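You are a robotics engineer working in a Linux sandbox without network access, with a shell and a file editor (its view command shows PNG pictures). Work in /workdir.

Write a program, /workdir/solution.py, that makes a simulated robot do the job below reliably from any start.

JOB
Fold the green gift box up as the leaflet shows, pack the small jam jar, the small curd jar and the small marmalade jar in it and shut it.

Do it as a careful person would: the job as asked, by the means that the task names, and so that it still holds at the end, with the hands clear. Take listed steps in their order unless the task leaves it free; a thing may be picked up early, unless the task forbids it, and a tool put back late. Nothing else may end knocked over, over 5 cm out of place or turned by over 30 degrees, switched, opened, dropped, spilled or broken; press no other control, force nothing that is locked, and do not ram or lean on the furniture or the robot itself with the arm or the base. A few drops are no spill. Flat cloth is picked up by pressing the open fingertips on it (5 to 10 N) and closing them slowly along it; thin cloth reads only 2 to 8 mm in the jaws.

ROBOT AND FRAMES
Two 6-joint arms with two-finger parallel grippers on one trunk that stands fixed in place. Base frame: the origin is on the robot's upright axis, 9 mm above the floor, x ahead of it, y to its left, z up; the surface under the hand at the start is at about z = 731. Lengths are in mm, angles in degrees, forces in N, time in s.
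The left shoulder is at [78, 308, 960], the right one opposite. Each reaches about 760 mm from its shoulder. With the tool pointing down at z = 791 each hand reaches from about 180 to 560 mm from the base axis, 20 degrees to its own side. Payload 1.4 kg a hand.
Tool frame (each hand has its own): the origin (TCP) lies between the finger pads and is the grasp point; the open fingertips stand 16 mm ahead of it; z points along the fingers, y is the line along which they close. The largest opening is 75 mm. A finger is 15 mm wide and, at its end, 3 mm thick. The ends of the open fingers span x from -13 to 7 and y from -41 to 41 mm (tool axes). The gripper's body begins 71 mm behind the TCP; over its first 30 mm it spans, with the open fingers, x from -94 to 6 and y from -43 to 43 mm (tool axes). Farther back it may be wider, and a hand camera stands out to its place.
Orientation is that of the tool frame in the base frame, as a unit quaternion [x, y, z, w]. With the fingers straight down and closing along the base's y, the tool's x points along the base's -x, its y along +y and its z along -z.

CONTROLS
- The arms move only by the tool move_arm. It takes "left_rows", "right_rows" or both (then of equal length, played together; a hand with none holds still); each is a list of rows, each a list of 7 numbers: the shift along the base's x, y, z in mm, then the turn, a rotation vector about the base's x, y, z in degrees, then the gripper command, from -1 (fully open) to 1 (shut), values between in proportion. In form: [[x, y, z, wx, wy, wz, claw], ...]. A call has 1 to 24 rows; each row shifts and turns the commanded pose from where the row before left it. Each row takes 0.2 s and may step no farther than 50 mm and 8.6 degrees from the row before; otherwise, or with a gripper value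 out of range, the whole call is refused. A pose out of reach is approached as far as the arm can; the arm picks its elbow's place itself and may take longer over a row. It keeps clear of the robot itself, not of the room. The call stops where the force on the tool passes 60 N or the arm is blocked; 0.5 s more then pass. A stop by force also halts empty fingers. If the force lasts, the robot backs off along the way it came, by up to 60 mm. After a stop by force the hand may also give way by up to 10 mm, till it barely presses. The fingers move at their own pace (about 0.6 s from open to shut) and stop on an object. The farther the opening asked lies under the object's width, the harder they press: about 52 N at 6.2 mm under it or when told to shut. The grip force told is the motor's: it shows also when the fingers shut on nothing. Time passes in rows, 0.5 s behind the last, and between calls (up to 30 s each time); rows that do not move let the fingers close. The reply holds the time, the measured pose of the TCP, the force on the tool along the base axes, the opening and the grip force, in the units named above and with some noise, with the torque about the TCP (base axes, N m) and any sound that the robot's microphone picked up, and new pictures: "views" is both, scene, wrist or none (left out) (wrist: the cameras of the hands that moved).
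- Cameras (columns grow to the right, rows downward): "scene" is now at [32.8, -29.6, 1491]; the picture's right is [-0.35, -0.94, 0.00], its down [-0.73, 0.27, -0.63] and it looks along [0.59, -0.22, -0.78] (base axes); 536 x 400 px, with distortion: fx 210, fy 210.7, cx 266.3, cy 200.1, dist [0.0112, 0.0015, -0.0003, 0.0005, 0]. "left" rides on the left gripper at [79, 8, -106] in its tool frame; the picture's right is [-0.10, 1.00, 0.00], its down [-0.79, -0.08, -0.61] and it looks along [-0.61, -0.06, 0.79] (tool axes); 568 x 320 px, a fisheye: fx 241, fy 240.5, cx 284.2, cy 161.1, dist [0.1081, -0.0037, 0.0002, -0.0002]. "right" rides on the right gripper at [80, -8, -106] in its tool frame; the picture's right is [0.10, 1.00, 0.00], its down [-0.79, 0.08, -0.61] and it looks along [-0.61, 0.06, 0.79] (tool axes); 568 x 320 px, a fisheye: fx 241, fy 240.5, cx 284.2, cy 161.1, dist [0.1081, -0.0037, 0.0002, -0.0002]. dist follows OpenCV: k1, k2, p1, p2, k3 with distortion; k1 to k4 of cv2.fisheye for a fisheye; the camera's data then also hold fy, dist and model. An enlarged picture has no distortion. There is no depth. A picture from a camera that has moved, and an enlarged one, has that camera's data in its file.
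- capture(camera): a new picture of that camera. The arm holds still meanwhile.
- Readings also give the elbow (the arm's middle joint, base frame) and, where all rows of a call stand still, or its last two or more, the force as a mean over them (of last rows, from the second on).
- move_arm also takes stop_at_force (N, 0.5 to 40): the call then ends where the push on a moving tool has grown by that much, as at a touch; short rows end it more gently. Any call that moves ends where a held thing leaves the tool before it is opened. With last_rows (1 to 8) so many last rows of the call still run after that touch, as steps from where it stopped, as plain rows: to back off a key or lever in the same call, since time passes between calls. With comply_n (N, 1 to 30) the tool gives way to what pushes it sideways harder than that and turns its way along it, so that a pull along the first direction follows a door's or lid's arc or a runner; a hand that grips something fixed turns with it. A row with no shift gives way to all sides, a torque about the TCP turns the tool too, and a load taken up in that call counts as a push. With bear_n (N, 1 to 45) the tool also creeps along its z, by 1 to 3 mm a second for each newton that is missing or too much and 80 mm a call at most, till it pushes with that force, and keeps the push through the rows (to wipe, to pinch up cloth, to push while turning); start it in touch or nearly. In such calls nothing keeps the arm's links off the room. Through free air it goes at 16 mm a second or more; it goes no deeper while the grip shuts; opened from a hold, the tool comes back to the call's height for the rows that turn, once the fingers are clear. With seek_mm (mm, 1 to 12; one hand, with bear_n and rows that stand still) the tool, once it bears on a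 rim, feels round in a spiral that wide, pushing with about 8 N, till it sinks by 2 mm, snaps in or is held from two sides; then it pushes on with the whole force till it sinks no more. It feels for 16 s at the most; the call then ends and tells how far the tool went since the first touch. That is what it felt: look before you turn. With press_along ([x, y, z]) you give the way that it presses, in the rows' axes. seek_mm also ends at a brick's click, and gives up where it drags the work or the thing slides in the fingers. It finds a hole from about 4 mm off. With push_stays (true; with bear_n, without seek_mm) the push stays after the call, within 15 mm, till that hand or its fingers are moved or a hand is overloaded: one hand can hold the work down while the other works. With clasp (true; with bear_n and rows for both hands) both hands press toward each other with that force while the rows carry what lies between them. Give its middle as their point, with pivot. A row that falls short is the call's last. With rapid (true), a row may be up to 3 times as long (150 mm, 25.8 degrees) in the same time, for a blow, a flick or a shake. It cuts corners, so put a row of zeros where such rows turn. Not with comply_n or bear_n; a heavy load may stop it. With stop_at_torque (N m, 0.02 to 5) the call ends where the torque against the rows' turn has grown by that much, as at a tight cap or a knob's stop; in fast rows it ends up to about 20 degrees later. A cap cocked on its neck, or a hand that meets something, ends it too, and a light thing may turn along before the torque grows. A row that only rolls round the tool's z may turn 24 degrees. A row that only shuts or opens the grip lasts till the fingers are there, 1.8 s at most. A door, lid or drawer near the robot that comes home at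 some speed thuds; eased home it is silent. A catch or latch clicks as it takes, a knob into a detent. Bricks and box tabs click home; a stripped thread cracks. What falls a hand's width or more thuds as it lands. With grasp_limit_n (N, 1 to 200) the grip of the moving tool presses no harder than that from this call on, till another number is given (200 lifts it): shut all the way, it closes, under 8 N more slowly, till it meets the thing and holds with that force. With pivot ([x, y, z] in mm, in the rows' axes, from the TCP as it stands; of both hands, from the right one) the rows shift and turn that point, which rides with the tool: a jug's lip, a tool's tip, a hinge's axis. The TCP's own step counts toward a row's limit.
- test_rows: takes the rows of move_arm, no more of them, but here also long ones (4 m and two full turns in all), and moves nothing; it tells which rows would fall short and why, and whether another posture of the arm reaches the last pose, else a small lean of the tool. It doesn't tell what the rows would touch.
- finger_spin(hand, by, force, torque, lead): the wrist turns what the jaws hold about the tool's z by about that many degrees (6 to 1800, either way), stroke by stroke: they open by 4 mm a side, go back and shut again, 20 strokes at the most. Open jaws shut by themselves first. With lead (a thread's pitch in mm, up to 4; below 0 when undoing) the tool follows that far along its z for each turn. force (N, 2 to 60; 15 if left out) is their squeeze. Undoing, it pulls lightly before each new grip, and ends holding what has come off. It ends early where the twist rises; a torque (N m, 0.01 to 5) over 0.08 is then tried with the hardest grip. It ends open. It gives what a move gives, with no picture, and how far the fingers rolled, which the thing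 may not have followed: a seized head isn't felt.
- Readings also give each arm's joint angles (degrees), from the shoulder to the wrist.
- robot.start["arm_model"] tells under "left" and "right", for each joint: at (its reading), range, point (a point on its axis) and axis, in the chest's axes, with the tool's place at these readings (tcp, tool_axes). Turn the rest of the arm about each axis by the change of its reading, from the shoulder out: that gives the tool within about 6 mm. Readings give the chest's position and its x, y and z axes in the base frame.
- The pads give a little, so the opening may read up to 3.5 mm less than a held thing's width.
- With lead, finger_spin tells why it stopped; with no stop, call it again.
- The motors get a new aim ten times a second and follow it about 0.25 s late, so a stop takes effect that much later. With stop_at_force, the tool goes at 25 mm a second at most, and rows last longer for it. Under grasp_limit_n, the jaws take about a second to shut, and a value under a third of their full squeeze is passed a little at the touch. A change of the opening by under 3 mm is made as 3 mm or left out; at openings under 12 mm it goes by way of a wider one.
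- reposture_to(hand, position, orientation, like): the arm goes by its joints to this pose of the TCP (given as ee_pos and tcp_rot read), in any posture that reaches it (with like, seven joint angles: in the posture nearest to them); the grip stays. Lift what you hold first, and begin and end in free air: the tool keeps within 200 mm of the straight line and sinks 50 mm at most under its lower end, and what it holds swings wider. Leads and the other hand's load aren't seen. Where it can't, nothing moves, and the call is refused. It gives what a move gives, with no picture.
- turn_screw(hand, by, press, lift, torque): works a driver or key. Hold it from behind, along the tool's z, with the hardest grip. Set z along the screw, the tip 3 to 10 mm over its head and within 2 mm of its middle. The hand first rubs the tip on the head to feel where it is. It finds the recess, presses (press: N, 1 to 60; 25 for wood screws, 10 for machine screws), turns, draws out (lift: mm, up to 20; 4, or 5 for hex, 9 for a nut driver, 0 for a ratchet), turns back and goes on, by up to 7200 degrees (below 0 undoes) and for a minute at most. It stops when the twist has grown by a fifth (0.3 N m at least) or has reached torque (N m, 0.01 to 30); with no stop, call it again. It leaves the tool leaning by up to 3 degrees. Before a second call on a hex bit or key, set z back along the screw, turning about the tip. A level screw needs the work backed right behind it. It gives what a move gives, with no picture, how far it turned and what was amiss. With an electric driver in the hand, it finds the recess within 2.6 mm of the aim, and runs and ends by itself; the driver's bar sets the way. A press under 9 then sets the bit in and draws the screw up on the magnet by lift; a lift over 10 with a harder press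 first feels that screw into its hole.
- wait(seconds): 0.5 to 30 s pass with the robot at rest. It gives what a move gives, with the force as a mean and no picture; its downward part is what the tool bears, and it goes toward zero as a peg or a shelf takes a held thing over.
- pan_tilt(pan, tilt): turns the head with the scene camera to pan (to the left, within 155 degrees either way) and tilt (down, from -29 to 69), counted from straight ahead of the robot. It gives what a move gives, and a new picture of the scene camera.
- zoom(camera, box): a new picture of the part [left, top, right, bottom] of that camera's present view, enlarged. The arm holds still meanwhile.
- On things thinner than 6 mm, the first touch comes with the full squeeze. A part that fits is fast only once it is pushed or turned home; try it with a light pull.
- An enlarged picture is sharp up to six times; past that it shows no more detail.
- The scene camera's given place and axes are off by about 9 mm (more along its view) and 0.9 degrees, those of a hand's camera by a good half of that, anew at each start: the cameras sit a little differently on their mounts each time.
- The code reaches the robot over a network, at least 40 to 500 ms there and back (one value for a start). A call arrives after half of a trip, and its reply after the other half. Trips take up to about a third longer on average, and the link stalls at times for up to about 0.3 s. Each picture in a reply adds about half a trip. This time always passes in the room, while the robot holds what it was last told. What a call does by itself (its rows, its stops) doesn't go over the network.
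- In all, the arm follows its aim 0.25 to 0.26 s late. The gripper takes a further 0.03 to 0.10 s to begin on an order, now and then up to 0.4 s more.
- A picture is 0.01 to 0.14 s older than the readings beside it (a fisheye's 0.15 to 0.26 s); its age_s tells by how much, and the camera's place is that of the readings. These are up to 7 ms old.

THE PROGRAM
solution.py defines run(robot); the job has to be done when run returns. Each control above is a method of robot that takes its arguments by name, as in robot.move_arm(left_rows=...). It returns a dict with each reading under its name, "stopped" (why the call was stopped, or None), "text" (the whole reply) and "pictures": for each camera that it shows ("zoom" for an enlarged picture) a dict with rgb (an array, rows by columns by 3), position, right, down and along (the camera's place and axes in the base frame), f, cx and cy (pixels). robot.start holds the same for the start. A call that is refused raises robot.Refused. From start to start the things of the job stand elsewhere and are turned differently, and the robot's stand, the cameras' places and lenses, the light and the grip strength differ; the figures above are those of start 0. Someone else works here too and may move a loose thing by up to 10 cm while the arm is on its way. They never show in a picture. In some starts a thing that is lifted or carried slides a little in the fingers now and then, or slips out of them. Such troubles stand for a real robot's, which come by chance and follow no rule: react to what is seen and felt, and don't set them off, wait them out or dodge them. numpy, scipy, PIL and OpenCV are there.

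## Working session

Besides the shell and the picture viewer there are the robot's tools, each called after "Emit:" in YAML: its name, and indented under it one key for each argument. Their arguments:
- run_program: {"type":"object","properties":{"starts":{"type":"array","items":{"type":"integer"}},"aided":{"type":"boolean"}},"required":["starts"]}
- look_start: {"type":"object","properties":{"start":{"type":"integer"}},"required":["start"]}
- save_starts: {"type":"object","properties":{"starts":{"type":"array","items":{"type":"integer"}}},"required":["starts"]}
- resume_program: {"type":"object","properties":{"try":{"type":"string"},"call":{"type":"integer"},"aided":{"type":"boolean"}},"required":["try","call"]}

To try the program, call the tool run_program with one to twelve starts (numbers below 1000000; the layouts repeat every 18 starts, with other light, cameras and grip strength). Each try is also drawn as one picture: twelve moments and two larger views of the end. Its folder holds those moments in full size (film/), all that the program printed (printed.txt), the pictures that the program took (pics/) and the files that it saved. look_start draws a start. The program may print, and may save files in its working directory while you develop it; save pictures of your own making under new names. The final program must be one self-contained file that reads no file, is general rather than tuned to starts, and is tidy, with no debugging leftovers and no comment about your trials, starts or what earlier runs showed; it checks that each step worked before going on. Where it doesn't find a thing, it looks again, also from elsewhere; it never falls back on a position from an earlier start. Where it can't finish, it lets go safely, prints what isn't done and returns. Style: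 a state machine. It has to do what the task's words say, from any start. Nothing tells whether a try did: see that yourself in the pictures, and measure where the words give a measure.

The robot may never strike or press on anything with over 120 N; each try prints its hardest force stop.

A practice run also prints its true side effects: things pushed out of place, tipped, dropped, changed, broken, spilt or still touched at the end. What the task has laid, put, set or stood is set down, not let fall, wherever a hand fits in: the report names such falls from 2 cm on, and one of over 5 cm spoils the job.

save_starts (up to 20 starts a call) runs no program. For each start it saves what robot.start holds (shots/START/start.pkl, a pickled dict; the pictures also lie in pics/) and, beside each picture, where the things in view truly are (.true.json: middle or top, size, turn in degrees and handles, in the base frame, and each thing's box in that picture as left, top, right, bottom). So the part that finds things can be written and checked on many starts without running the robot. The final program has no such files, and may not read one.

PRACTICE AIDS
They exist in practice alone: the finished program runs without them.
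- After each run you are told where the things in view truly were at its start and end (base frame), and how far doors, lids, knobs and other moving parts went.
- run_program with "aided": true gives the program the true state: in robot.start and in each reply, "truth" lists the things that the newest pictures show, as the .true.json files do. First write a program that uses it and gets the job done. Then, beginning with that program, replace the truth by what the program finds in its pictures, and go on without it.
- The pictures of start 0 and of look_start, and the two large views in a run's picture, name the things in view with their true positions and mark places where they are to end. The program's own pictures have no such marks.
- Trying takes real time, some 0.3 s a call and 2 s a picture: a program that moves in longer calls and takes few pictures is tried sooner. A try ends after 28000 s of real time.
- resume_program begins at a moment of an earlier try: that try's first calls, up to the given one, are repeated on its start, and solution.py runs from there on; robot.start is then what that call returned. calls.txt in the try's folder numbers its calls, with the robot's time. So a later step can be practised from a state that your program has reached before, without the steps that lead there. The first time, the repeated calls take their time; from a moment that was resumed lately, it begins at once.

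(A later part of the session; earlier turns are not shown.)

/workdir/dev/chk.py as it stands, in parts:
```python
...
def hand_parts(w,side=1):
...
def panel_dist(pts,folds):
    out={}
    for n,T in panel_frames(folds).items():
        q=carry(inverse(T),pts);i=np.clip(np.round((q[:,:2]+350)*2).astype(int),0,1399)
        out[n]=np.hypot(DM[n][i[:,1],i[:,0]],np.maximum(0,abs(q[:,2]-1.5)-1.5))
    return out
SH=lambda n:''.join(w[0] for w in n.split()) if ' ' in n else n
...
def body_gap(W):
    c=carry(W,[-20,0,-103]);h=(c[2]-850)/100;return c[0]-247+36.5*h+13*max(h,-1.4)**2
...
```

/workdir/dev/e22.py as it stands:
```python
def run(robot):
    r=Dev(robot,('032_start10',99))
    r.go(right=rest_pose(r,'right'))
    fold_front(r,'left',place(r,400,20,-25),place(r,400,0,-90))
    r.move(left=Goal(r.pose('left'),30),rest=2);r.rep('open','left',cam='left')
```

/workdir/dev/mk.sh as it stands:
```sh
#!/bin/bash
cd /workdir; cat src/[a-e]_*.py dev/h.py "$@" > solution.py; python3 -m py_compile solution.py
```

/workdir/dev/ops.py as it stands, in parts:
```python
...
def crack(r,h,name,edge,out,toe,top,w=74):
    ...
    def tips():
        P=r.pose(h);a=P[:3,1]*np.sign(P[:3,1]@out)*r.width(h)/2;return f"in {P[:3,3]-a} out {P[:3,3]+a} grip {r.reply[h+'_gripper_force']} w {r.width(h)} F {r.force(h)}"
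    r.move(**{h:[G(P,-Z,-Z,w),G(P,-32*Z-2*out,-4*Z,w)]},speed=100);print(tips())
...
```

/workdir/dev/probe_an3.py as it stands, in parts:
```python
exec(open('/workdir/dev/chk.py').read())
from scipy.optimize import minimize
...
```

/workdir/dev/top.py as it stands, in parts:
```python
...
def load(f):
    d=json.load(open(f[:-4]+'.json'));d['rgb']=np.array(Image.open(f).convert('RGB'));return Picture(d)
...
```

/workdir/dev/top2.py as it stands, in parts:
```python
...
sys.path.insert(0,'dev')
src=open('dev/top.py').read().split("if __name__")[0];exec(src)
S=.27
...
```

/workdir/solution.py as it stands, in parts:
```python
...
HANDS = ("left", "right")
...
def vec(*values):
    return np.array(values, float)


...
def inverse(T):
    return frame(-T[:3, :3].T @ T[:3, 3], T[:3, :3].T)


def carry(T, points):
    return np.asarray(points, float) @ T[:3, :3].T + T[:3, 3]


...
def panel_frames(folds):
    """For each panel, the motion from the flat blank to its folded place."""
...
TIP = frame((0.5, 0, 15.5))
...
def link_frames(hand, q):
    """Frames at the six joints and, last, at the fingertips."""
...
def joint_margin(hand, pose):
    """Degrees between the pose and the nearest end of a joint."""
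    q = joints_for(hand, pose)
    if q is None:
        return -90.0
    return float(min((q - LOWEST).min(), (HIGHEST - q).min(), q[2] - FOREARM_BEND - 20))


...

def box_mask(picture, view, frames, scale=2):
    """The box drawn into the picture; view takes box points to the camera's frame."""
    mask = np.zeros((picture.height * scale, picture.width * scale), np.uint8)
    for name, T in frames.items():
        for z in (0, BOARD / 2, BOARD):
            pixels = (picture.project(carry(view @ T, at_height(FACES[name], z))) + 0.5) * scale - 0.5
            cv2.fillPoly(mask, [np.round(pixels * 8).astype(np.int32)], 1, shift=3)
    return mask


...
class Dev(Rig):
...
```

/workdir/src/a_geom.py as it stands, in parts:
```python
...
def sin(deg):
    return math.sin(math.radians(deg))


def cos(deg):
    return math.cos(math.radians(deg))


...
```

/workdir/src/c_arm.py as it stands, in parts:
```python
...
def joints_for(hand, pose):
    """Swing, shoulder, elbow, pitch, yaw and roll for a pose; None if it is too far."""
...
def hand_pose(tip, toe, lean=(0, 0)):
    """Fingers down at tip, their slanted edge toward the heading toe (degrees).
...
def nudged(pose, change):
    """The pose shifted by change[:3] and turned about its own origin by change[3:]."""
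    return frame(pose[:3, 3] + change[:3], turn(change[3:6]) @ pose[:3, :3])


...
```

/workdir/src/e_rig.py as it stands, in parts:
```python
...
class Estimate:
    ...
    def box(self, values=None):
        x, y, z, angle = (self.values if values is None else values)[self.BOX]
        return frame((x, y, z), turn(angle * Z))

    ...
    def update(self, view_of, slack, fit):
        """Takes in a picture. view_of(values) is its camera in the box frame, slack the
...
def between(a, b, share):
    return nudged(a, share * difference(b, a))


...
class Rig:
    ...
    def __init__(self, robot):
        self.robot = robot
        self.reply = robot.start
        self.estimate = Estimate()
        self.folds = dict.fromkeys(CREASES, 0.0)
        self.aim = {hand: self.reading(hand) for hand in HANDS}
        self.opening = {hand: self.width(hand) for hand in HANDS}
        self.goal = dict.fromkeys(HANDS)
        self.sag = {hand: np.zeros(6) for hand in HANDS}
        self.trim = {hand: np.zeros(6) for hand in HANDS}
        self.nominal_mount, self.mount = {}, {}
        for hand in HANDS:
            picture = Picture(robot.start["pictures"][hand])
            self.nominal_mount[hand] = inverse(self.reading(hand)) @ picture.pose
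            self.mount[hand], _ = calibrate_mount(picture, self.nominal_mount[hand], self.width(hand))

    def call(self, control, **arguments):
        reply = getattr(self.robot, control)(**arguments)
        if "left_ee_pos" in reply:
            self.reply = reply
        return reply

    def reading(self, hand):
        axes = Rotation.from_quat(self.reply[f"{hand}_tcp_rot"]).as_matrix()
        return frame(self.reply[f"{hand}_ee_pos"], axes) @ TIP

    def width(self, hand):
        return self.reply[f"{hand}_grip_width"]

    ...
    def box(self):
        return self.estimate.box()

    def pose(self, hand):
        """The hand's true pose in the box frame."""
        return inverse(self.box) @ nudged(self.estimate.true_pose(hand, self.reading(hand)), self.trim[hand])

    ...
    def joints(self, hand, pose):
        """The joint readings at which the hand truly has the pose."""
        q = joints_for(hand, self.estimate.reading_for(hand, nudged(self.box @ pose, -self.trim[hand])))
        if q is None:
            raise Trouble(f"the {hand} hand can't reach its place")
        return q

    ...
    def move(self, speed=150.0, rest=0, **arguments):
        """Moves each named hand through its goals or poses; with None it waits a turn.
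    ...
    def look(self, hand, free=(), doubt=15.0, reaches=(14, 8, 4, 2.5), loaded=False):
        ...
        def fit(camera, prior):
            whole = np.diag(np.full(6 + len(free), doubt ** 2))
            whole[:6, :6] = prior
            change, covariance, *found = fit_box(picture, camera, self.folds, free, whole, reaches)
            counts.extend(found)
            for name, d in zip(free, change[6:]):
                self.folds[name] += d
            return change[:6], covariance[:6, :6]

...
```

```bash
cd /workdir; sed -i 's/np.full(6 + len(free), doubt \*\* 2)/np.full(6 + len(free), doubt ** 2, float)/' src/e_rig.py
cat > dev/dry.py <<'EOF'
# dry run of solution.py on a kinematic mock: margins and clearances of every goal
import sys,os
exec(open('/workdir/dev/chk.py').read())
G={'__name__':'sol'};exec(compile(open('/workdir/solution.py').read(),'solution.py','exec'),G)
os.chdir('/tmp')
pic0=pickle.load(open('/workdir/shots/10/start.pkl','rb'))['pictures']
V='-v' in sys.argv
class Mock:
    Refused=RuntimeError;start={}
    def reply(s,**k):
        r=s.r;d={'stopped':None,'text':'','time_s':0}
        for h in HANDS:
            g=r.goal[h]
            if g is not None and h in s.moved: s.at[h]=link_frames(h,r.joints(h,g.pose))[-1]
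            T=s.at[h]@inverse(TIP)
            d.update({h+'_ee_pos':list(T[:3,3]),h+'_tcp_rot':list(Rotation.from_matrix(T[:3,:3]).as_quat()),h+'_grip_width':max(r.opening[h],2),h+'_force':[0,0,0],h+'_moment':[0,0,0],h+'_gripper_force':0})
        s.moved=();return {**d,**k}
    def move_arm(s,**a):
        s.moved=[h for h in HANDS if h+'_rows' in a]
        for h in s.moved:
            rows=np.array(a[h+'_rows']);assert len(rows)<=24 and np.linalg.norm(rows[:,:3],axis=1).max()<=50 and np.linalg.norm(rows[:,3:6],axis=1).max()<=8.6
        return s.reply()
    def wait(s,**a): return s.reply()
    def capture(s,camera):
        r=s.r
        if camera=='scene': return s.reply()
        C=s.at[camera]@r.nominal_mount[camera];d=dict(pic0[camera],position=C[:3,3],right=C[:3,0],down=C[:3,1],along=C[:3,2])
        m=G['box_mask'](G['Picture'](d),inverse(r.pose(camera)@r.mount[camera]),panel_frames(r.folds)).astype(np.float32)
        m=cv2.resize(m,None,fx=.5,fy=.5,interpolation=cv2.INTER_AREA)[...,None];d['rgb']=m*vec(50,100,70)+(1-m)*210
        return s.reply(pictures={camera:d})
mock=Mock();Dev=G['Dev'];init=Dev.__init__;move=G['Rig'].move
def ini(s,robot,state=None):
    init(s,robot,state);mock.r=s;mock.moved=();mock.at=dict(s.aim);s.reply=mock.reply();s.fresh={}
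from scipy.spatial import cKDTree
def mv(s,**a):
    paths={h:a[h] if isinstance(a[h],list) else [a[h]] for h in HANDS if h in a}
    now={h:(s.pose(h),s.opening[h]) for h in HANDS};worst={}
    def low(k,v): worst[k]=min(worst.get(k,1e9),v)
    for i in range(max(map(len,paths.values()))):
        nxt=dict(now)
        for h,p in paths.items():
            if i<len(p) and p[i] is not None:
                g=p[i] if isinstance(p[i],tuple) else (p[i],None);nxt[h]=(g[0],now[h][1] if g[1] is None else g[1])
        for t in (.25,.5,.75,1):
            cl={}
            for h in HANDS:
                P=between(now[h][0],nxt[h][0],t);parts=hand_parts(now[h][1]+t*(nxt[h][1]-now[h][1]),1 if h=='right' else -1);cl[h]=carry(P,np.concatenate(list(parts.values())))
                if h not in paths: continue
                low((h[0],'jm',12),joint_margin(h,s.box@P));low((h[0],'gap',25),body_gap(s.box@P))
                for nm,p in parts.items():
                    q=carry(P,p)
                    if nm[0]!='f': low((h[0],nm+':table',12),q[:,2].min())
                    else: q=q[p[:,2]<-24]
                    for n,d in panel_dist(q,s.folds).items(): low((h[0],nm+':'+SH(n),6),d.min())
            low(('','hands',45),cKDTree(cl['left']).query(cl['right'])[0].min())
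        now=nxt
    bad=[f'{h}.{k} {v:.0f}' for (h,k,lim),v in worst.items() if v<lim]
    if bad: print('  ~~',sys._getframe(2).f_code.co_name if sys._getframe(2).f_code.co_name not in('go','settle') else sys._getframe(3).f_code.co_name,s.n,*[now[h][0][:3,3].round() for h in paths],', '.join(bad))
    return move(s,**a)
Dev.__init__=ini;G['Rig'].move=mv;G['DRY']=True
if not V: G['print']=lambda *a,**k: print(*a) if a[:1]==('MARK',) else None
G['run'](mock);print('calls to',mock.r.n)
EOF
dev/mk.sh dev/ops.py dev/e22.py; time python3 dev/dry.py
```

```text
  ~~ fold_front 100 [ -37. -124.   40.] l.jm 10
  ~~ fold_front 103 [-30. -89.  22.] l.jm 10
  ~~ fold_front 105 [-30. -89.  22.] l.jm 11, l.f+:front 6, l.f-:front 6
  ~~ fold_front 106 [-30. -52.  44.] l.f-:front 6
MARK 108 
  ~~ fold_front 115 [-30. -13.  20.] l.body:table 11
MARK 121 
  ~~ run 121 [-30. -53.  44.] l.f+:front 6, l.f-:front 6
calls to 123
real	0m2.251s
user	0m2.281s
sys	0m0.155s
```

Emit:
resume_program:
  try: "032_start10"
  call: 99
  aided: true

```text
start 10: the program ran to its end; ended at 179 s after 26 calls; force stops 0; side effects: none; picture: runs/035_start10/film.png
truly, at the start (base frame, mm): green gift box middle [378.0, 13.0, 750.0], turned -66.0 degrees; small jam jar middle [547.0, 221.0, 768.0], turned -179.0 degrees; green gift box inside top [381.0, 14.0, 751.0], turned -66.0 degrees; small curd jar middle [448.0, 307.0, 768.0], turned 30.0 degrees; small marmalade jar middle [609.0, -188.0, 768.0], turned 60.0 degrees; green gift box right front ear middle [350.0, -124.0, 750.0], turned to -0.0 degrees (shut 90.0, open 0.0); green gift box front wall middle [302.0, -22.0, 750.0], turned to 0.0 degrees (shut 90.0, open 0.0); green gift box right outer wall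 middle [429.0, -101.0, 750.0], turned to -0.0 degrees (shut 90.0, open 0.0); green gift box right wall top middle [444.0, -133.0, 750.0], turned to -0.0 degrees (shut 90.0, open 0.0); green gift box right inner wall middle [458.0, -164.0, 750.0], turned to -0.0 degrees (shut 90.0, open 0.0); green gift box right back ear middle [498.0, -56.0, 750.0], turned to 0.0 degrees (shut 90.0, open 0.0); green gift box left front ear middle [257.0, 81.0, 750.0], turned to -0.0 degrees (shut 90.0, open 0.0); green gift box back wall middle [454.0, 47.0, 750.0], turned to -0.0 degrees (shut 90.0, open 0.0); green gift box left outer wall middle [326.0, 126.0, 750.0], turned to -0.0 degrees (shut 90.0, open 0.0); green gift box left wall top middle [312.0, 158.0, 750.0], turned to -0.0 degrees (shut 90.0, open 0.0); green gift box left back ear middle [406.0, 149.0, 750.0], turned to 0.0 degrees (shut 90.0, open 0.0)
truly, at the end (base frame, mm): green gift box middle [425.0, -20.0, 750.0], turned -89.0 degrees; green gift box inside top [429.0, -20.0, 751.0], turned -89.0 degrees; small curd jar middle [418.0, 444.0, 768.0], turned 31.0 degrees; small marmalade jar middle [460.0, -416.0, 768.0], turned -8.0 degrees; green gift box front wall middle [368.0, -21.0, 780.0], turned to 80.7 degrees (shut 90.0, open 0.0); green gift box left front ear middle [364.0, 91.0, 779.0], turned to -5.3 degrees (shut 90.0, open 0.0); green gift box left outer wall middle [422.0, 105.0, 750.0], turned to 0.0 degrees (shut 90.0, open 0.0); green gift box right front ear middle [369.0, -134.0, 779.0], turned to -5.3 degrees (shut 90.0, open 0.0); green gift box left wall top middle [421.0, 140.0, 750.0], turned to 0.1 degrees (shut 90.0, open 0.0); green gift box back wall middle [508.0, -18.0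, 750.0], turned to 0.0 degrees (shut 90.0, open 0.0); green gift box left back ear middle [504.0, 94.0, 750.0], turned to 0.3 degrees (shut 90.0, open 0.0); green gift box right outer wall middle [428.0, -145.0, 750.0], turned to 0.0 degrees (shut 90.0, open 0.0); green gift box left inner wall middle [420.0, 174.0, 750.0], turned to 0.0 degrees (shut 90.0, open 0.0); green gift box right back ear middle [509.0, -131.0, 750.0], turned to 0.5 degrees (shut 90.0, open 0.0); green gift box right wall top middle [428.0, -180.0, 750.0], turned to 0.0 degrees (shut 90.0, open 0.0); green gift box lid middle [589.0, -16.0, 750.0], turned to -0.0 degrees (shut 90.0, open 0.0)
truly, parts that move: green gift box right front ear turns from 90 (shut) to 0 (open) degrees: -0 at the start, -15.3 to -0 on the way, -5.3 at the end; green gift box front wall turns from 90 (shut) to 0 (open) degrees: 0 at the start, 0 to 144.9 on the way, 80.7 at the end; green gift box right outer wall turns from 90 (shut) to 0 (open) degrees: -0 at the start, -0 to 0.1 on the way, 0 at the end; green gift box right wall top turns from 90 (shut) to 0 (open) degrees: -0 at the start, -0 to -0 on the way, 0 at the end; green gift box right inner wall turns from 90 (shut) to 0 (open) degrees: -0 at the start, -0 to -0 on the way, 0 at the end; green gift box right back ear turns from 90 (shut) to 0 (open) degrees: 0 at the start, 0 to 0.5 on the way, 0.5 at the end; green gift box left front ear turns from 90 (shut) to 0 (open) degrees: -0 at the start, -15.3 to 0.2 on the way, -5.3 at the end; green gift box back wall turns from 90 (shut) to 0 (open) degrees: -0 at the start, -0 to 0.1 on the way, 0 at the end
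[110, 228] 25.89959223210797
107 at L[-29.9 -90.8  22.4] F[ 0.  2. -2.] w24 box 428 -54 750 -138  front=26
108 pinched L[-32.  -90.7  21.1] F[ 0.  1. -2.] w3 box 428 -54 750 -138  front=27
110 up L[-32.7 -43.6  42.4] F[ 0. -1. -6.] w3 box 438 -62 750 -138  front=88
MARK 110 
113 turned L[-17.9 -49.2  43.5] F[-3. -3. -0.] w3 box 416 19 750 -26  front=87
115 over L[-15.6 -27.1  37.8] F[-2. -1. -4.] w3 box 416 16 750 -26  front=119
117 over L[-14.6 -16.9  28.3] F[-3.  2. -5.] w3 box 415 13 750 -26  front=138 lfe=-3 rfe=-3
119 over L[-15.4 -14.7  25.5] F[-6.  4. -6.] w6 box 414 12 750 -27  front=145 lfe=-15 rfe=-15
121 back L[-14.3 -54.1  42.6] F[-3. -0. -2.] w3 box 414 8 750 -26  front=90 lfe=-5 rfe=-5
[144, 302] 87.75501178554184 [421.1 -17.5 748.5] -88.48164978782005
123 home L[-29.2 -54.7  44.2] F[-2. -3.  3.] w3 box 425 -20 750 -89  front=83 lfe=-5 rfe=-5
MARK 123 
125 open L[-25.3 -50.5  32.7] F[-1. -2.  6.] w30 box 425 -20 750 -89  front=81 lfe=-5 rfe=-5
```

```bash
cd /workdir; cat > dev/e23.py <<'EOF'
def run(robot):
    r=Dev(robot);rng=np.random.default_rng(1);log=[];zt=r.box[2,3]
    W=lambda P:inverse(r.box)@P
    def rand(h):
        s=1 if h=='left' else -1
        while 1:
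            a=rng.uniform(0,360);l=rng.uniform(0,60)
            P=hand_pose([rng.uniform(300,580),s*rng.uniform(130,380),zt+rng.uniform(120,200)],-s*rng.uniform(-90,130),(l*cos(a),l*sin(a)))
            Ps=[between(r.aim[h],P,t) for t in np.linspace(0.1,1,10)]
            cs=[carry(Q,[[-20,0,-103],[-44,0,-200],[90,0,-130]]) for Q in Ps]
            if all(joint_margin(h,Q)>8 and c[0,0]>300 and (s*c[:,1]).min()>110 and c[:,2].min()>zt+100 and c[:,0].max()<580 for Q,c in zip(Ps,cs)) : return P
    r.move(left=W(hand_pose([380,280,zt+200],0)),right=W(hand_pose([380,-280,zt+200],0)))
    for i in range(45):
        was={h:r.aim[h] for h in HANDS}
        if i%3==0: g={h:W(rand(h)) for h in HANDS}
        else: g={h:nudged(r.goal[h].pose,np.r_[rng.normal(0,8,3),0,0,0]) for h in HANDS}
        r.move(**g,speed=200 if i%3==0 else 80)
        for h in HANDS: log.append((h,joints_for(h,was[h]),joints_for(h,between(was[h],r.aim[h],.9)),joints_for(h,r.aim[h]),joints_for(h,r.reading(h)),r.reply[h+'_force']))
    pickle.dump(log,open('log.pkl','wb'))
    r.call('pan_tilt',pan=120,tilt=0)
EOF
dev/mk.sh dev/ops.py dev/e23.py
```

```text
(no output)
```

Emit:
run_program:
  starts: [4,7,12]
  aided: true

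```text
start 4: the program ran to its end; ended at 83 s after 47 calls; force stops 0; side effects: none; picture: runs/036_start4/film.png
truly, at the start (base frame, mm): green gift box middle [460.0, -85.0, 741.0], turned -88.0 degrees; small jam jar middle [441.0, 240.0, 760.0], turned -112.0 degrees; green gift box inside top [464.0, -85.0, 743.0], turned -88.0 degrees; small curd jar middle [686.0, 21.0, 760.0], turned 138.0 degrees; small marmalade jar middle [667.0, -355.0, 760.0], turned 85.0 degrees; green gift box left front ear middle [376.0, 25.0, 741.0], turned to -0.0 degrees (shut 90.0, open 0.0); green gift box left inner wall middle [455.0, 109.0, 741.0], turned to -0.0 degrees (shut 90.0, open 0.0); green gift box left wall top middle [456.0, 75.0, 741.0], turned to -0.0 degrees (shut 90.0, open 0.0); green gift box left outer wall middle [457.0, 40.0, 741.0], turned to 0.0 degrees (shut 90.0, open 0.0); green gift box right front ear middle [382.0, -200.0, 741.0], turned to -0.0 degrees (shut 90.0, open 0.0); green gift box front wall middle [378.0, -87.0, 741.0], turned to 0.0 degrees (shut 90.0, open 0.0); green gift box right outer wall middle [464.0, -210.0, 741.0], turned to 0.0 degrees (shut 90.0, open 0.0); green gift box right wall top middle [465.0, -245.0, 741.0], turned to -0.0 degrees (shut 90.0, open 0.0); green gift box left back ear middle [539.0, 30.0, 741.0], turned to 0.0 degrees (shut 90.0, open 0.0); green gift box right inner wall middle [466.0, -279.0, 741.0], turned to -0.0 degrees (shut 90.0, open 0.0); green gift box right back ear middle [545.0, -195.0, 741.0], turned to 0.0 degrees (shut 90.0, open 0.0)
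truly, at the end (base frame, mm): green gift box middle [460.0, -85.0, 741.0], turned -88.0 degrees; small jam jar middle [441.0, 240.0, 760.0], turned -112.0 degrees; green gift box inside top [464.0, -85.0, 743.0], turned -88.0 degrees; small curd jar middle [686.0, 21.0, 760.0], turned 138.0 degrees; small marmalade jar middle [667.0, -355.0, 760.0], turned 85.0 degrees; green gift box right back ear middle [545.0, -195.0, 741.0], turned to 0.0 degrees (shut 90.0, open 0.0); green gift box right wall top middle [465.0, -245.0, 741.0], turned to -0.0 degrees (shut 90.0, open 0.0); green gift box right outer wall middle [464.0, -210.0, 741.0], turned to 0.0 degrees (shut 90.0, open 0.0); green gift box right inner wall middle [466.0, -279.0, 741.0], turned to -0.0 degrees (shut 90.0, open 0.0); green gift box right lid wing middle [628.0, -186.0, 741.0], turned to 0.0 degrees (shut 90.0, open 0.0); green gift box right front ear middle [382.0, -200.0, 741.0], turned to -0.0 degrees (shut 90.0, open 0.0); green gift box left inner wall middle [455.0, 109.0, 741.0], turned to -0.0 degrees (shut 90.0, open 0.0); green gift box back wall middle [544.0, -83.0, 741.0], turned to -0.0 degrees (shut 90.0, open 0.0); green gift box left wall top middle [456.0, 75.0, 741.0], turned to -0.0 degrees (shut 90.0, open 0.0); green gift box lid middle [625.0, -81.0, 741.0], turned to -0.0 degrees (shut 90.0, open 0.0); green gift box left outer wall middle [457.0, 40.0, 741.0], turned to 0.0 degrees (shut 90.0, open 0.0)
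truly, parts that move: green gift box left front ear turns from 90 (shut) to 0 (open) degrees: -0 at the start, -0 to -0 on the way, -0 at the end; green gift box left inner wall turns from 90 (shut) to 0 (open) degrees: -0 at the start, -0 to -0 on the way, -0 at the end; green gift box left wall top turns from 90 (shut) to 0 (open) degrees: -0 at the start, -0 to -0 on the way, -0 at the end; green gift box left outer wall turns from 90 (shut) to 0 (open) degrees: 0 at the start, 0 to 0 on the way, 0 at the end; green gift box right front ear turns from 90 (shut) to 0 (open) degrees: -0 at the start, -0 to -0 on the way, -0 at the end; green gift box front wall turns from 90 (shut) to 0 (open) degrees: 0 at the start, 0 to 0 on the way, 0 at the end; green gift box right outer wall turns from 90 (shut) to 0 (open) degrees: 0 at the start, 0 to 0 on the way, 0 at the end; green gift box right wall top turns from 90 (shut) to 0 (open) degrees: -0 at the start, -0 to -0 on the way, -0 at the end

start 7: the program ran to its end; ended at 88 s after 48 calls; force stops 0; side effects: none; picture: runs/036_start7/film.png
truly, at the start (base frame, mm): green gift box middle [508.0, 75.0, 745.0], turned 138.0 degrees; small jam jar middle [387.0, 382.0, 764.0], turned -139.0 degrees; green gift box inside top [505.0, 72.0, 747.0], turned 138.0 degrees; small curd jar middle [610.0, 376.0, 764.0], turned -162.0 degrees; small marmalade jar middle [662.0, -124.0, 764.0], turned -164.0 degrees; green gift box tuck flap middle [347.0, -106.0, 745.0], turned to -0.0 degrees (shut 90.0, open 0.0); green gift box left lid wing middle [477.0, -117.0, 745.0], turned to 0.0 degrees (shut 90.0, open 0.0); green gift box lid middle [398.0, -48.0, 745.0], turned to -0.0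 degrees (shut 90.0, open 0.0); green gift box right inner wall middle [363.0, 204.0, 745.0], turned to -0.0 degrees (shut 90.0, open 0.0)
truly, at the end (base frame, mm): green gift box middle [508.0, 75.0, 745.0], turned 138.0 degrees; small jam jar middle [387.0, 382.0, 764.0], turned -139.0 degrees; green gift box inside top [505.0, 72.0, 747.0], turned 138.0 degrees; small marmalade jar middle [662.0, -124.0, 764.0], turned -164.0 degrees; green gift box left lid wing middle [477.0, -117.0, 745.0], turned to 0.0 degrees (shut 90.0, open 0.0); green gift box right inner wall middle [363.0, 204.0, 745.0], turned to -0.0 degrees (shut 90.0, open 0.0); green gift box right wall top middle [388.0, 182.0, 745.0], turned to -0.0 degrees (shut 90.0, open 0.0); green gift box right front ear middle [478.0, 211.0, 745.0], turned to -0.0 degrees (shut 90.0, open 0.0); green gift box tuck flap middle [347.0, -106.0, 745.0], turned to -0.0 degrees (shut 90.0, open 0.0); green gift box right outer wall middle [414.0, 158.0, 745.0], turned to -0.0 degrees (shut 90.0, open 0.0); green gift box lid middle [398.0, -48.0, 745.0], turned to -0.0 degrees (shut 90.0, open 0.0); green gift box left back ear middle [537.0, -61.0, 745.0], turned to 0.0 degrees (shut 90.0, open 0.0); green gift box back wall middle [452.0, 13.0, 745.0], turned to -0.0 degrees (shut 90.0, open 0.0); green gift box right back ear middle [369.0, 89.0, 745.0], turned to 0.0 degrees (shut 90.0, open 0.0); green gift box front wall middle [563.0, 137.0, 745.0], turned to 0.0 degrees (shut 90.0, open 0.0); green gift box left wall top middle [627.0, -31.0, 745.0], turned to -0.0 degrees (shut 90.0, open 0.0)
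truly, parts that move: green gift box tuck flap turns from 90 (shut) to 0 (open) degrees: -0 at the start, -0 to -0 on the way, -0 at the end; green gift box left lid wing turns from 90 (shut) to 0 (open) degrees: 0 at the start, 0 to 0 on the way, 0 at the end; green gift box lid turns from 90 (shut) to 0 (open) degrees: -0 at the start, -0 to -0 on the way, -0 at the end; green gift box right inner wall turns from 90 (shut) to 0 (open) degrees: -0 at the start, -0 to -0 on the way, -0 at the end; green gift box right wall top turns from 90 (shut) to 0 (open) degrees: -0 at the start, -0 to -0 on the way, -0 at the end; green gift box right front ear turns from 90 (shut) to 0 (open) degrees: -0 at the start, -0 to -0 on the way, -0 at the end; green gift box right outer wall turns from 90 (shut) to 0 (open) degrees: -0 at the start, -0 to -0 on the way, -0 at the end; green gift box right back ear turns from 90 (shut) to 0 (open) degrees: 0 at the start, 0 to 0 on the way, 0 at the end

start 12: the program ran to its end; ended at 91 s after 48 calls; force stops 0; side effects: none; picture: runs/036_start12/film.png
truly, at the start (base frame, mm): green gift box middle [408.0, 139.0, 745.0], turned -102.0 degrees; small jam jar middle [386.0, 398.0, 763.0], turned 126.0 degrees; green gift box inside top [412.0, 138.0, 746.0], turned -102.0 degrees; small curd jar middle [572.0, 314.0, 763.0], turned 104.0 degrees; small marmalade jar middle [629.0, -123.0, 763.0], turned 110.0 degrees; green gift box right front ear middle [304.0, 46.0, 745.0], turned to -0.0 degrees (shut 90.0, open 0.0); green gift box right inner wall middle [367.0, -51.0, 745.0], turned to -0.0 degrees (shut 90.0, open 0.0); green gift box right wall top middle [374.0, -18.0, 745.0], turned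 to -0.0 degrees (shut 90.0, open 0.0); green gift box right outer wall middle [381.0, 16.0, 745.0], turned to -0.0 degrees (shut 90.0, open 0.0); green gift box left front ear middle [352.0, 266.0, 745.0], turned to -0.0 degrees (shut 90.0, open 0.0); green gift box right back ear middle [464.0, 11.0, 745.0], turned to 0.0 degrees (shut 90.0, open 0.0); green gift box front wall middle [327.0, 156.0, 745.0], turned to 0.0 degrees (shut 90.0, open 0.0); green gift box left outer wall middle [434.0, 261.0, 745.0], turned to -0.0 degrees (shut 90.0, open 0.0); green gift box left wall top middle [441.0, 295.0, 745.0], turned to -0.0 degrees (shut 90.0, open 0.0); green gift box left inner wall middle [448.0, 328.0, 745.0], turned to -0.0 degrees (shut 90.0, open 0.0); green gift box back wall middle [489.0, 121.0, 745.0], turned to -0.0 degrees (shut 90.0, open 0.0)
truly, at the end (base frame, mm): green gift box middle [408.0, 139.0, 745.0], turned -102.0 degrees; small jam jar middle [386.0, 398.0, 763.0], turned 126.0 degrees; green gift box inside top [412.0, 138.0, 746.0], turned -102.0 degrees; small curd jar middle [572.0, 314.0, 763.0], turned 104.0 degrees; small marmalade jar middle [629.0, -123.0, 763.0], turned 110.0 degrees; green gift box left inner wall middle [448.0, 328.0, 745.0], turned to -0.0 degrees (shut 90.0, open 0.0); green gift box left wall top middle [441.0, 295.0, 745.0], turned to -0.0 degrees (shut 90.0, open 0.0); green gift box left outer wall middle [434.0, 261.0, 745.0], turned to -0.0 degrees (shut 90.0, open 0.0); green gift box left front ear middle [352.0, 266.0, 745.0], turned to -0.0 degrees (shut 90.0, open 0.0); green gift box right inner wall middle [367.0, -51.0, 745.0], turned to -0.0 degrees (shut 90.0, open 0.0); green gift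 box left back ear middle [511.0, 232.0, 745.0], turned to 0.0 degrees (shut 90.0, open 0.0); green gift box right wall top middle [374.0, -18.0, 745.0], turned to -0.0 degrees (shut 90.0, open 0.0); green gift box right back ear middle [464.0, 11.0, 745.0], turned to 0.0 degrees (shut 90.0, open 0.0); green gift box front wall middle [327.0, 156.0, 745.0], turned to 0.0 degrees (shut 90.0, open 0.0); green gift box right lid wing middle [546.0, 1.0, 745.0], turned to 0.0 degrees (shut 90.0, open 0.0); green gift box right outer wall middle [381.0, 16.0, 745.0], turned to -0.0 degrees (shut 90.0, open 0.0)
truly, parts that move: green gift box right front ear turns from 90 (shut) to 0 (open) degrees: -0 at the start, -0 to -0 on the way, -0 at the end; green gift box right inner wall turns from 90 (shut) to 0 (open) degrees: -0 at the start, -0 to -0 on the way, -0 at the end; green gift box right wall top turns from 90 (shut) to 0 (open) degrees: -0 at the start, -0 to -0 on the way, -0 at the end; green gift box right outer wall turns from 90 (shut) to 0 (open) degrees: -0 at the start, -0 to -0 on the way, -0 at the end; green gift box left front ear turns from 90 (shut) to 0 (open) degrees: -0 at the start, -0 to -0 on the way, -0 at the end; green gift box right back ear turns from 90 (shut) to 0 (open) degrees: 0 at the start, 0 to 0 on the way, 0 at the end; green gift box front wall turns from 90 (shut) to 0 (open) degrees: 0 at the start, 0 to 0 on the way, 0 at the end; green gift box left outer wall turns from 90 (shut) to 0 (open) degrees: -0 at the start, -0 to -0 on the way, -0 at the end
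```

```bash
cd /workdir && ls . src dev runs | head -150 && cat src/a_geom.py src/b_cam.py
```

```text
.:
__pycache__
dev
pics
runs
shots
solution.py
src
start0
view

dev:
base.py
body.pkl
cal.pkl
cal1.py
cal2.py
chk.py
dry.py
e1.py
e10.py
e11.py
e12.py
e13.py
e14.py
e15.py
e16.py
e17.py
e18.py
e19.py
e2.py
e20.py
e21.py
e22.py
e23.py
e3.py
e4.py
e5.py
e6.py
e7.py
e8.py
e9.py
fing.py
fing2.py
geo0.py
gr.py
h.py
kid.py
ll.py
mk.sh
montage.py
off.py
ops.py
ortho.npy
ortho.py
outl.py
probe_an.py
probe_an2.py
probe_an3.py
sil.py
top.py
top2.py

runs:
002_start7
003_start1
004_start7
005_start1
006_start1
007_start4
008_start4
009_start4
010_start4
011_start4
012_start4
013_start10
014_start7
015_start12
016_start12
017_start12
018_start12
019_start12
020_start12
021_start10
022_start13
023_start10
024_start10
025_start10
026_start10
027_start10
028_start10
029_start10
030_start10
031_start10
032_start10
033_start10
034_start10
035_start10
036_start12
036_start4
036_start7

src:
a_geom.py
b_cam.py
c_arm.py
d_see.py
e_rig.py
import math
from typing import NamedTuple

import cv2
import numpy as np
from scipy.spatial.transform import Rotation

X, Y, Z = np.eye(3)
HANDS = ("left", "right")


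class Trouble(Exception):
    """A step didn't go as planned."""


# ---------------------------------------------------------------- frames

def vec(*values):
    return np.array(values, float)


def unit(v):
    return np.asarray(v, float) / np.linalg.norm(v)


def sin(deg):
    return math.sin(math.radians(deg))


def cos(deg):
    return math.cos(math.radians(deg))


def wrap(deg):
    return (deg + 180.0) % 360.0 - 180.0


def turn(rotation_vector):
    """Rotation matrix of a rotation vector in degrees."""
    return cv2.Rodrigues(np.radians(np.asarray(rotation_vector, float)))[0]


def turn_of(matrix):
    """Rotation vector, in degrees, of a rotation matrix."""
    return np.degrees(Rotation.from_matrix(matrix).as_rotvec())


def frame(place=(0, 0, 0), axes=None):
    T = np.eye(4)
    T[:3, 3] = place
    if axes is not None:
        T[:3, :3] = axes
    return T


def about(point, rotation_vector):
    """The motion that turns space about an axis through the point."""
    R = turn(rotation_vector)
    return frame(point - R @ point, R)


def inverse(T):
    return frame(-T[:3, :3].T @ T[:3, 3], T[:3, :3].T)


def carry(T, points):
    return np.asarray(points, float) @ T[:3, :3].T + T[:3, 3]


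def heading(T):
    return math.degrees(math.atan2(T[1, 0], T[0, 0]))


# ---------------------------------------------------------------- the box
# Box frame: origin on the table under the middle of the bottom, x along the
# front wall to its right end, y toward the lid, z up. Outlines are those of
# the flat blank.

BOARD = 3.0
HALF_X, HALF_Y, WALL = 93.3, 51.5, 63.0
EAR_X, TOP_X, INNER_X, END_X = 90.1, 156.3, 163.1, 224.5
LID_Y, FLAP_Y, END_Y, WING_X = 114.4, 214.3, 270.3, 82.0


def both_halves(half):
    return half + [(-x, y) for x, y in reversed(half)]


def blank_panels():
    """name: (parent, point on the hinge, hinge axis, outline)"""
    ear = [(EAR_X, 55), (133.5, 55), (137.3, 59), (137.3, 96), (112.7, 110.3), (EAR_X, 111.8)]
    wing = [(WING_X, 117.5), (91, 118.5), (102.3, 123), (109, 127.5), (119, 137), (127.6, 147),
            (136, 159), (136, 187.6), (WING_X, 206.6)]
    inner = [(INNER_X, 48), (END_X, 45.2), (END_X, -45.2), (INNER_X, -48)]
    panels = {
        "bottom": (None, None, None, both_halves([(HALF_X, -HALF_Y), (HALF_X, HALF_Y)])),
        "front": ("bottom", (0, -HALF_Y), -X, both_halves(
            [(4.2, -104), (9.4, -108.3), (11.3, -LID_Y), (90.3, -LID_Y), (90.3, -HALF_Y)])),
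        "back": ("bottom", (0, HALF_Y), X, both_halves([(90.3, HALF_Y), (90.3, LID_Y)])),
        "lid": ("back", (0, LID_Y), X, both_halves([(82.5, LID_Y), (82.5, FLAP_Y)])),
        "flap": ("lid", (0, FLAP_Y), X, both_halves(
            [(77.2, FLAP_Y), (77.2, 249), (75.6, 257), (70.7, 264), (64, 268.5), (55, END_Y)])),
    }
    for side, s in (("left", -1), ("right", 1)):
        def add(name, parent, hinge, outline):
            panels[f"{side} {name}"] = (parent, (s * hinge, 0), -s * Y,
                                        [(s * x, y) for x, y in outline])
        add("front ear", "front", EAR_X, [(x, -y) for x, y in ear])
        add("back ear", "back", EAR_X, ear)
        add("wing", "lid", WING_X, wing)
        add("outer", "bottom", HALF_X, [(HALF_X, 52.2), (TOP_X, 52.2), (TOP_X, -52.2), (HALF_X, -52.2)])
        add("top", f"{side} outer", TOP_X, [(TOP_X, 48.2), (INNER_X, 48), (INNER_X, -48), (TOP_X, -48.2)])
        add("inner", f"{side} top", INNER_X, inner)
    return panels


PANELS = blank_panels()
CREASES = [name for name in PANELS if name != "bottom"]


def panel_frames(folds):
    """For each panel, the motion from the flat blank to its folded place."""
    frames = {}
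    for name, (parent, point, axis, _) in PANELS.items():
        if parent is None:
            frames[name] = np.eye(4)
        else:
            frames[name] = frames[parent] @ about(vec(*point, BOARD / 2), axis * folds.get(name, 0.0))
    return frames


def along_outline(corners, spacing):
    """Points along a closed outline, and the outline's direction at each."""
    corners = np.asarray(corners, float)
    points, directions = [], []
    for a, b in zip(corners, np.roll(corners, -1, 0)):
        count = max(1, round(np.linalg.norm(b - a) / spacing))
        points += [a + (b - a) * (i + 0.5) / count for i in range(count)]
        directions += [unit(b - a)] * count
    return np.array(points), np.array(directions)


def at_height(points, z):
    return np.column_stack([points, np.full(len(points), z)])


# ---------------------------------------------------------------- pictures

class Picture:
    """A picture with its lens; pose is the camera's frame as the robot reads it."""

    def __init__(self, data):
        self.rgb = np.asarray(data["rgb"], np.float32)
        self.height, self.width = self.rgb.shape[:2]
        axes = np.column_stack([data["right"], data["down"], data["along"]])
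        self.pose = frame(data["position"], Rotation.from_matrix(axes).as_matrix())
        self.focal = vec(data["f"], data.get("fy", data["f"]))
        self.centre = vec(data["cx"], data["cy"])
        self.model = data.get("model")
        self.dist = np.asarray(data.get("dist", np.zeros(5)), float)

    def project(self, points):
        """Pixels of points given in the camera's frame."""
        x, y, z = np.asarray(points, float).T
        k = self.dist
        if self.model == "fisheye":
            radius = np.hypot(x, y) + 1e-9
            angle = np.minimum(np.arctan2(radius, z), 1.75)
            a2 = angle * angle
            scale = angle * (1 + a2 * (k[0] + a2 * (k[1] + a2 * (k[2] + a2 * k[3])))) / radius
            x, y = x * scale, y * scale
        else:
            z = np.maximum(z, 1.0)
            x, y = np.clip(x / z, -4, 4), np.clip(y / z, -4, 4)
            r2 = x * x + y * y
            scale = 1 + r2 * (k[0] + r2 * (k[1] + r2 * k[4]))
            x, y = (x * scale + 2 * k[2] * x * y + k[3] * (r2 + 2 * x * x),
                    y * scale + 2 * k[3] * x * y + k[2] * (r2 + 2 * y * y))
        return np.stack([x, y], -1) * self.focal + self.centre

    def rays(self, pixels):
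        """Unit directions, in the camera's frame, of the pixels."""
        pixels = np.asarray(pixels, float).reshape(-1, 1, 2)
        K = np.array([[self.focal[0], 0, self.centre[0]], [0, self.focal[1], self.centre[1]], [0, 0, 1]])
        undo = cv2.fisheye.undistortPoints if self.model == "fisheye" else cv2.undistortPoints
        rays = at_height(undo(pixels, K, self.dist)[:, 0], 1.0)
        return rays / np.linalg.norm(rays, axis=1, keepdims=True)

    def holds(self, pixels, margin):
        inside = np.all((pixels > margin) & (pixels < vec(self.width, self.height) - 1 - margin), -1)
        if self.model == "fisheye":
            inside &= np.linalg.norm((pixels - self.centre) / self.focal, axis=-1) < 1.2
        return inside

    def colours(self, pixels):
        return sample(self.rgb, pixels)


def sample(image, pixels):
    """Values of the image at an array of pixels whose last axis is (column, row)."""
    pixels = np.asarray(pixels, np.float32)
    if pixels.ndim == 2:
        return sample(image, pixels[:, None])[:, 0]
    return cv2.remap(image, pixels[..., 0], pixels[..., 1], cv2.INTER_LINEAR, borderMode=cv2.BORDER_REPLICATE)


def greenness(rgb):
    """About 0.3 on the card and about 0 on anything grey."""
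    r, g, b = np.moveaxis(rgb, -1, 0)
    return (g - 0.75 * r - 0.25 * b) / (g + r + 20.0)


def steepest_rise(profiles, offsets, allowed=True):
    """Where each row of profiles rises most, to a fraction of a step, and by how much."""
    rise = np.zeros_like(profiles)
    rise[:, 2:-2] = profiles[:, 4:] + profiles[:, 3:-1] - profiles[:, 1:-3] - profiles[:, :-4]
    best = np.clip(np.argmax(rise * allowed, 1), 1, len(offsets) - 2)
    rows = np.arange(len(profiles))
    before, peak, after = rise[rows, best - 1], rise[rows, best], rise[rows, best + 1]
    shift = np.clip(0.5 * (after - before) / np.maximum(2 * peak - before - after, 1e-6), -1, 1)
    strength = (rise * allowed)[rows, best]
    return offsets[best] + shift * (offsets[1] - offsets[0]), strength


def solve(residuals, values, spread, tolerance, rounds=3):
    """Robust least squares; spread is how far each value is expected to lie from zero."""
    values = np.array(values, float)
    for _ in range(rounds):
        error = residuals(values)
        jacobian = np.column_stack([(residuals(values + 1e-2 * step) - error) / 1e-2
                                    for step in np.eye(len(values))])
        change = np.zeros(len(values))
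        for _ in range(4):
            weight = 1 / (1 + ((error + jacobian @ change) / tolerance) ** 2) / tolerance ** 2
            information = jacobian.T @ (jacobian * weight[:, None]) + np.diag(1 / spread ** 2)
            change = -np.linalg.solve(information, jacobian.T @ (weight * error) + values / spread ** 2)
        values += change
    return values, np.linalg.inv(information)
```

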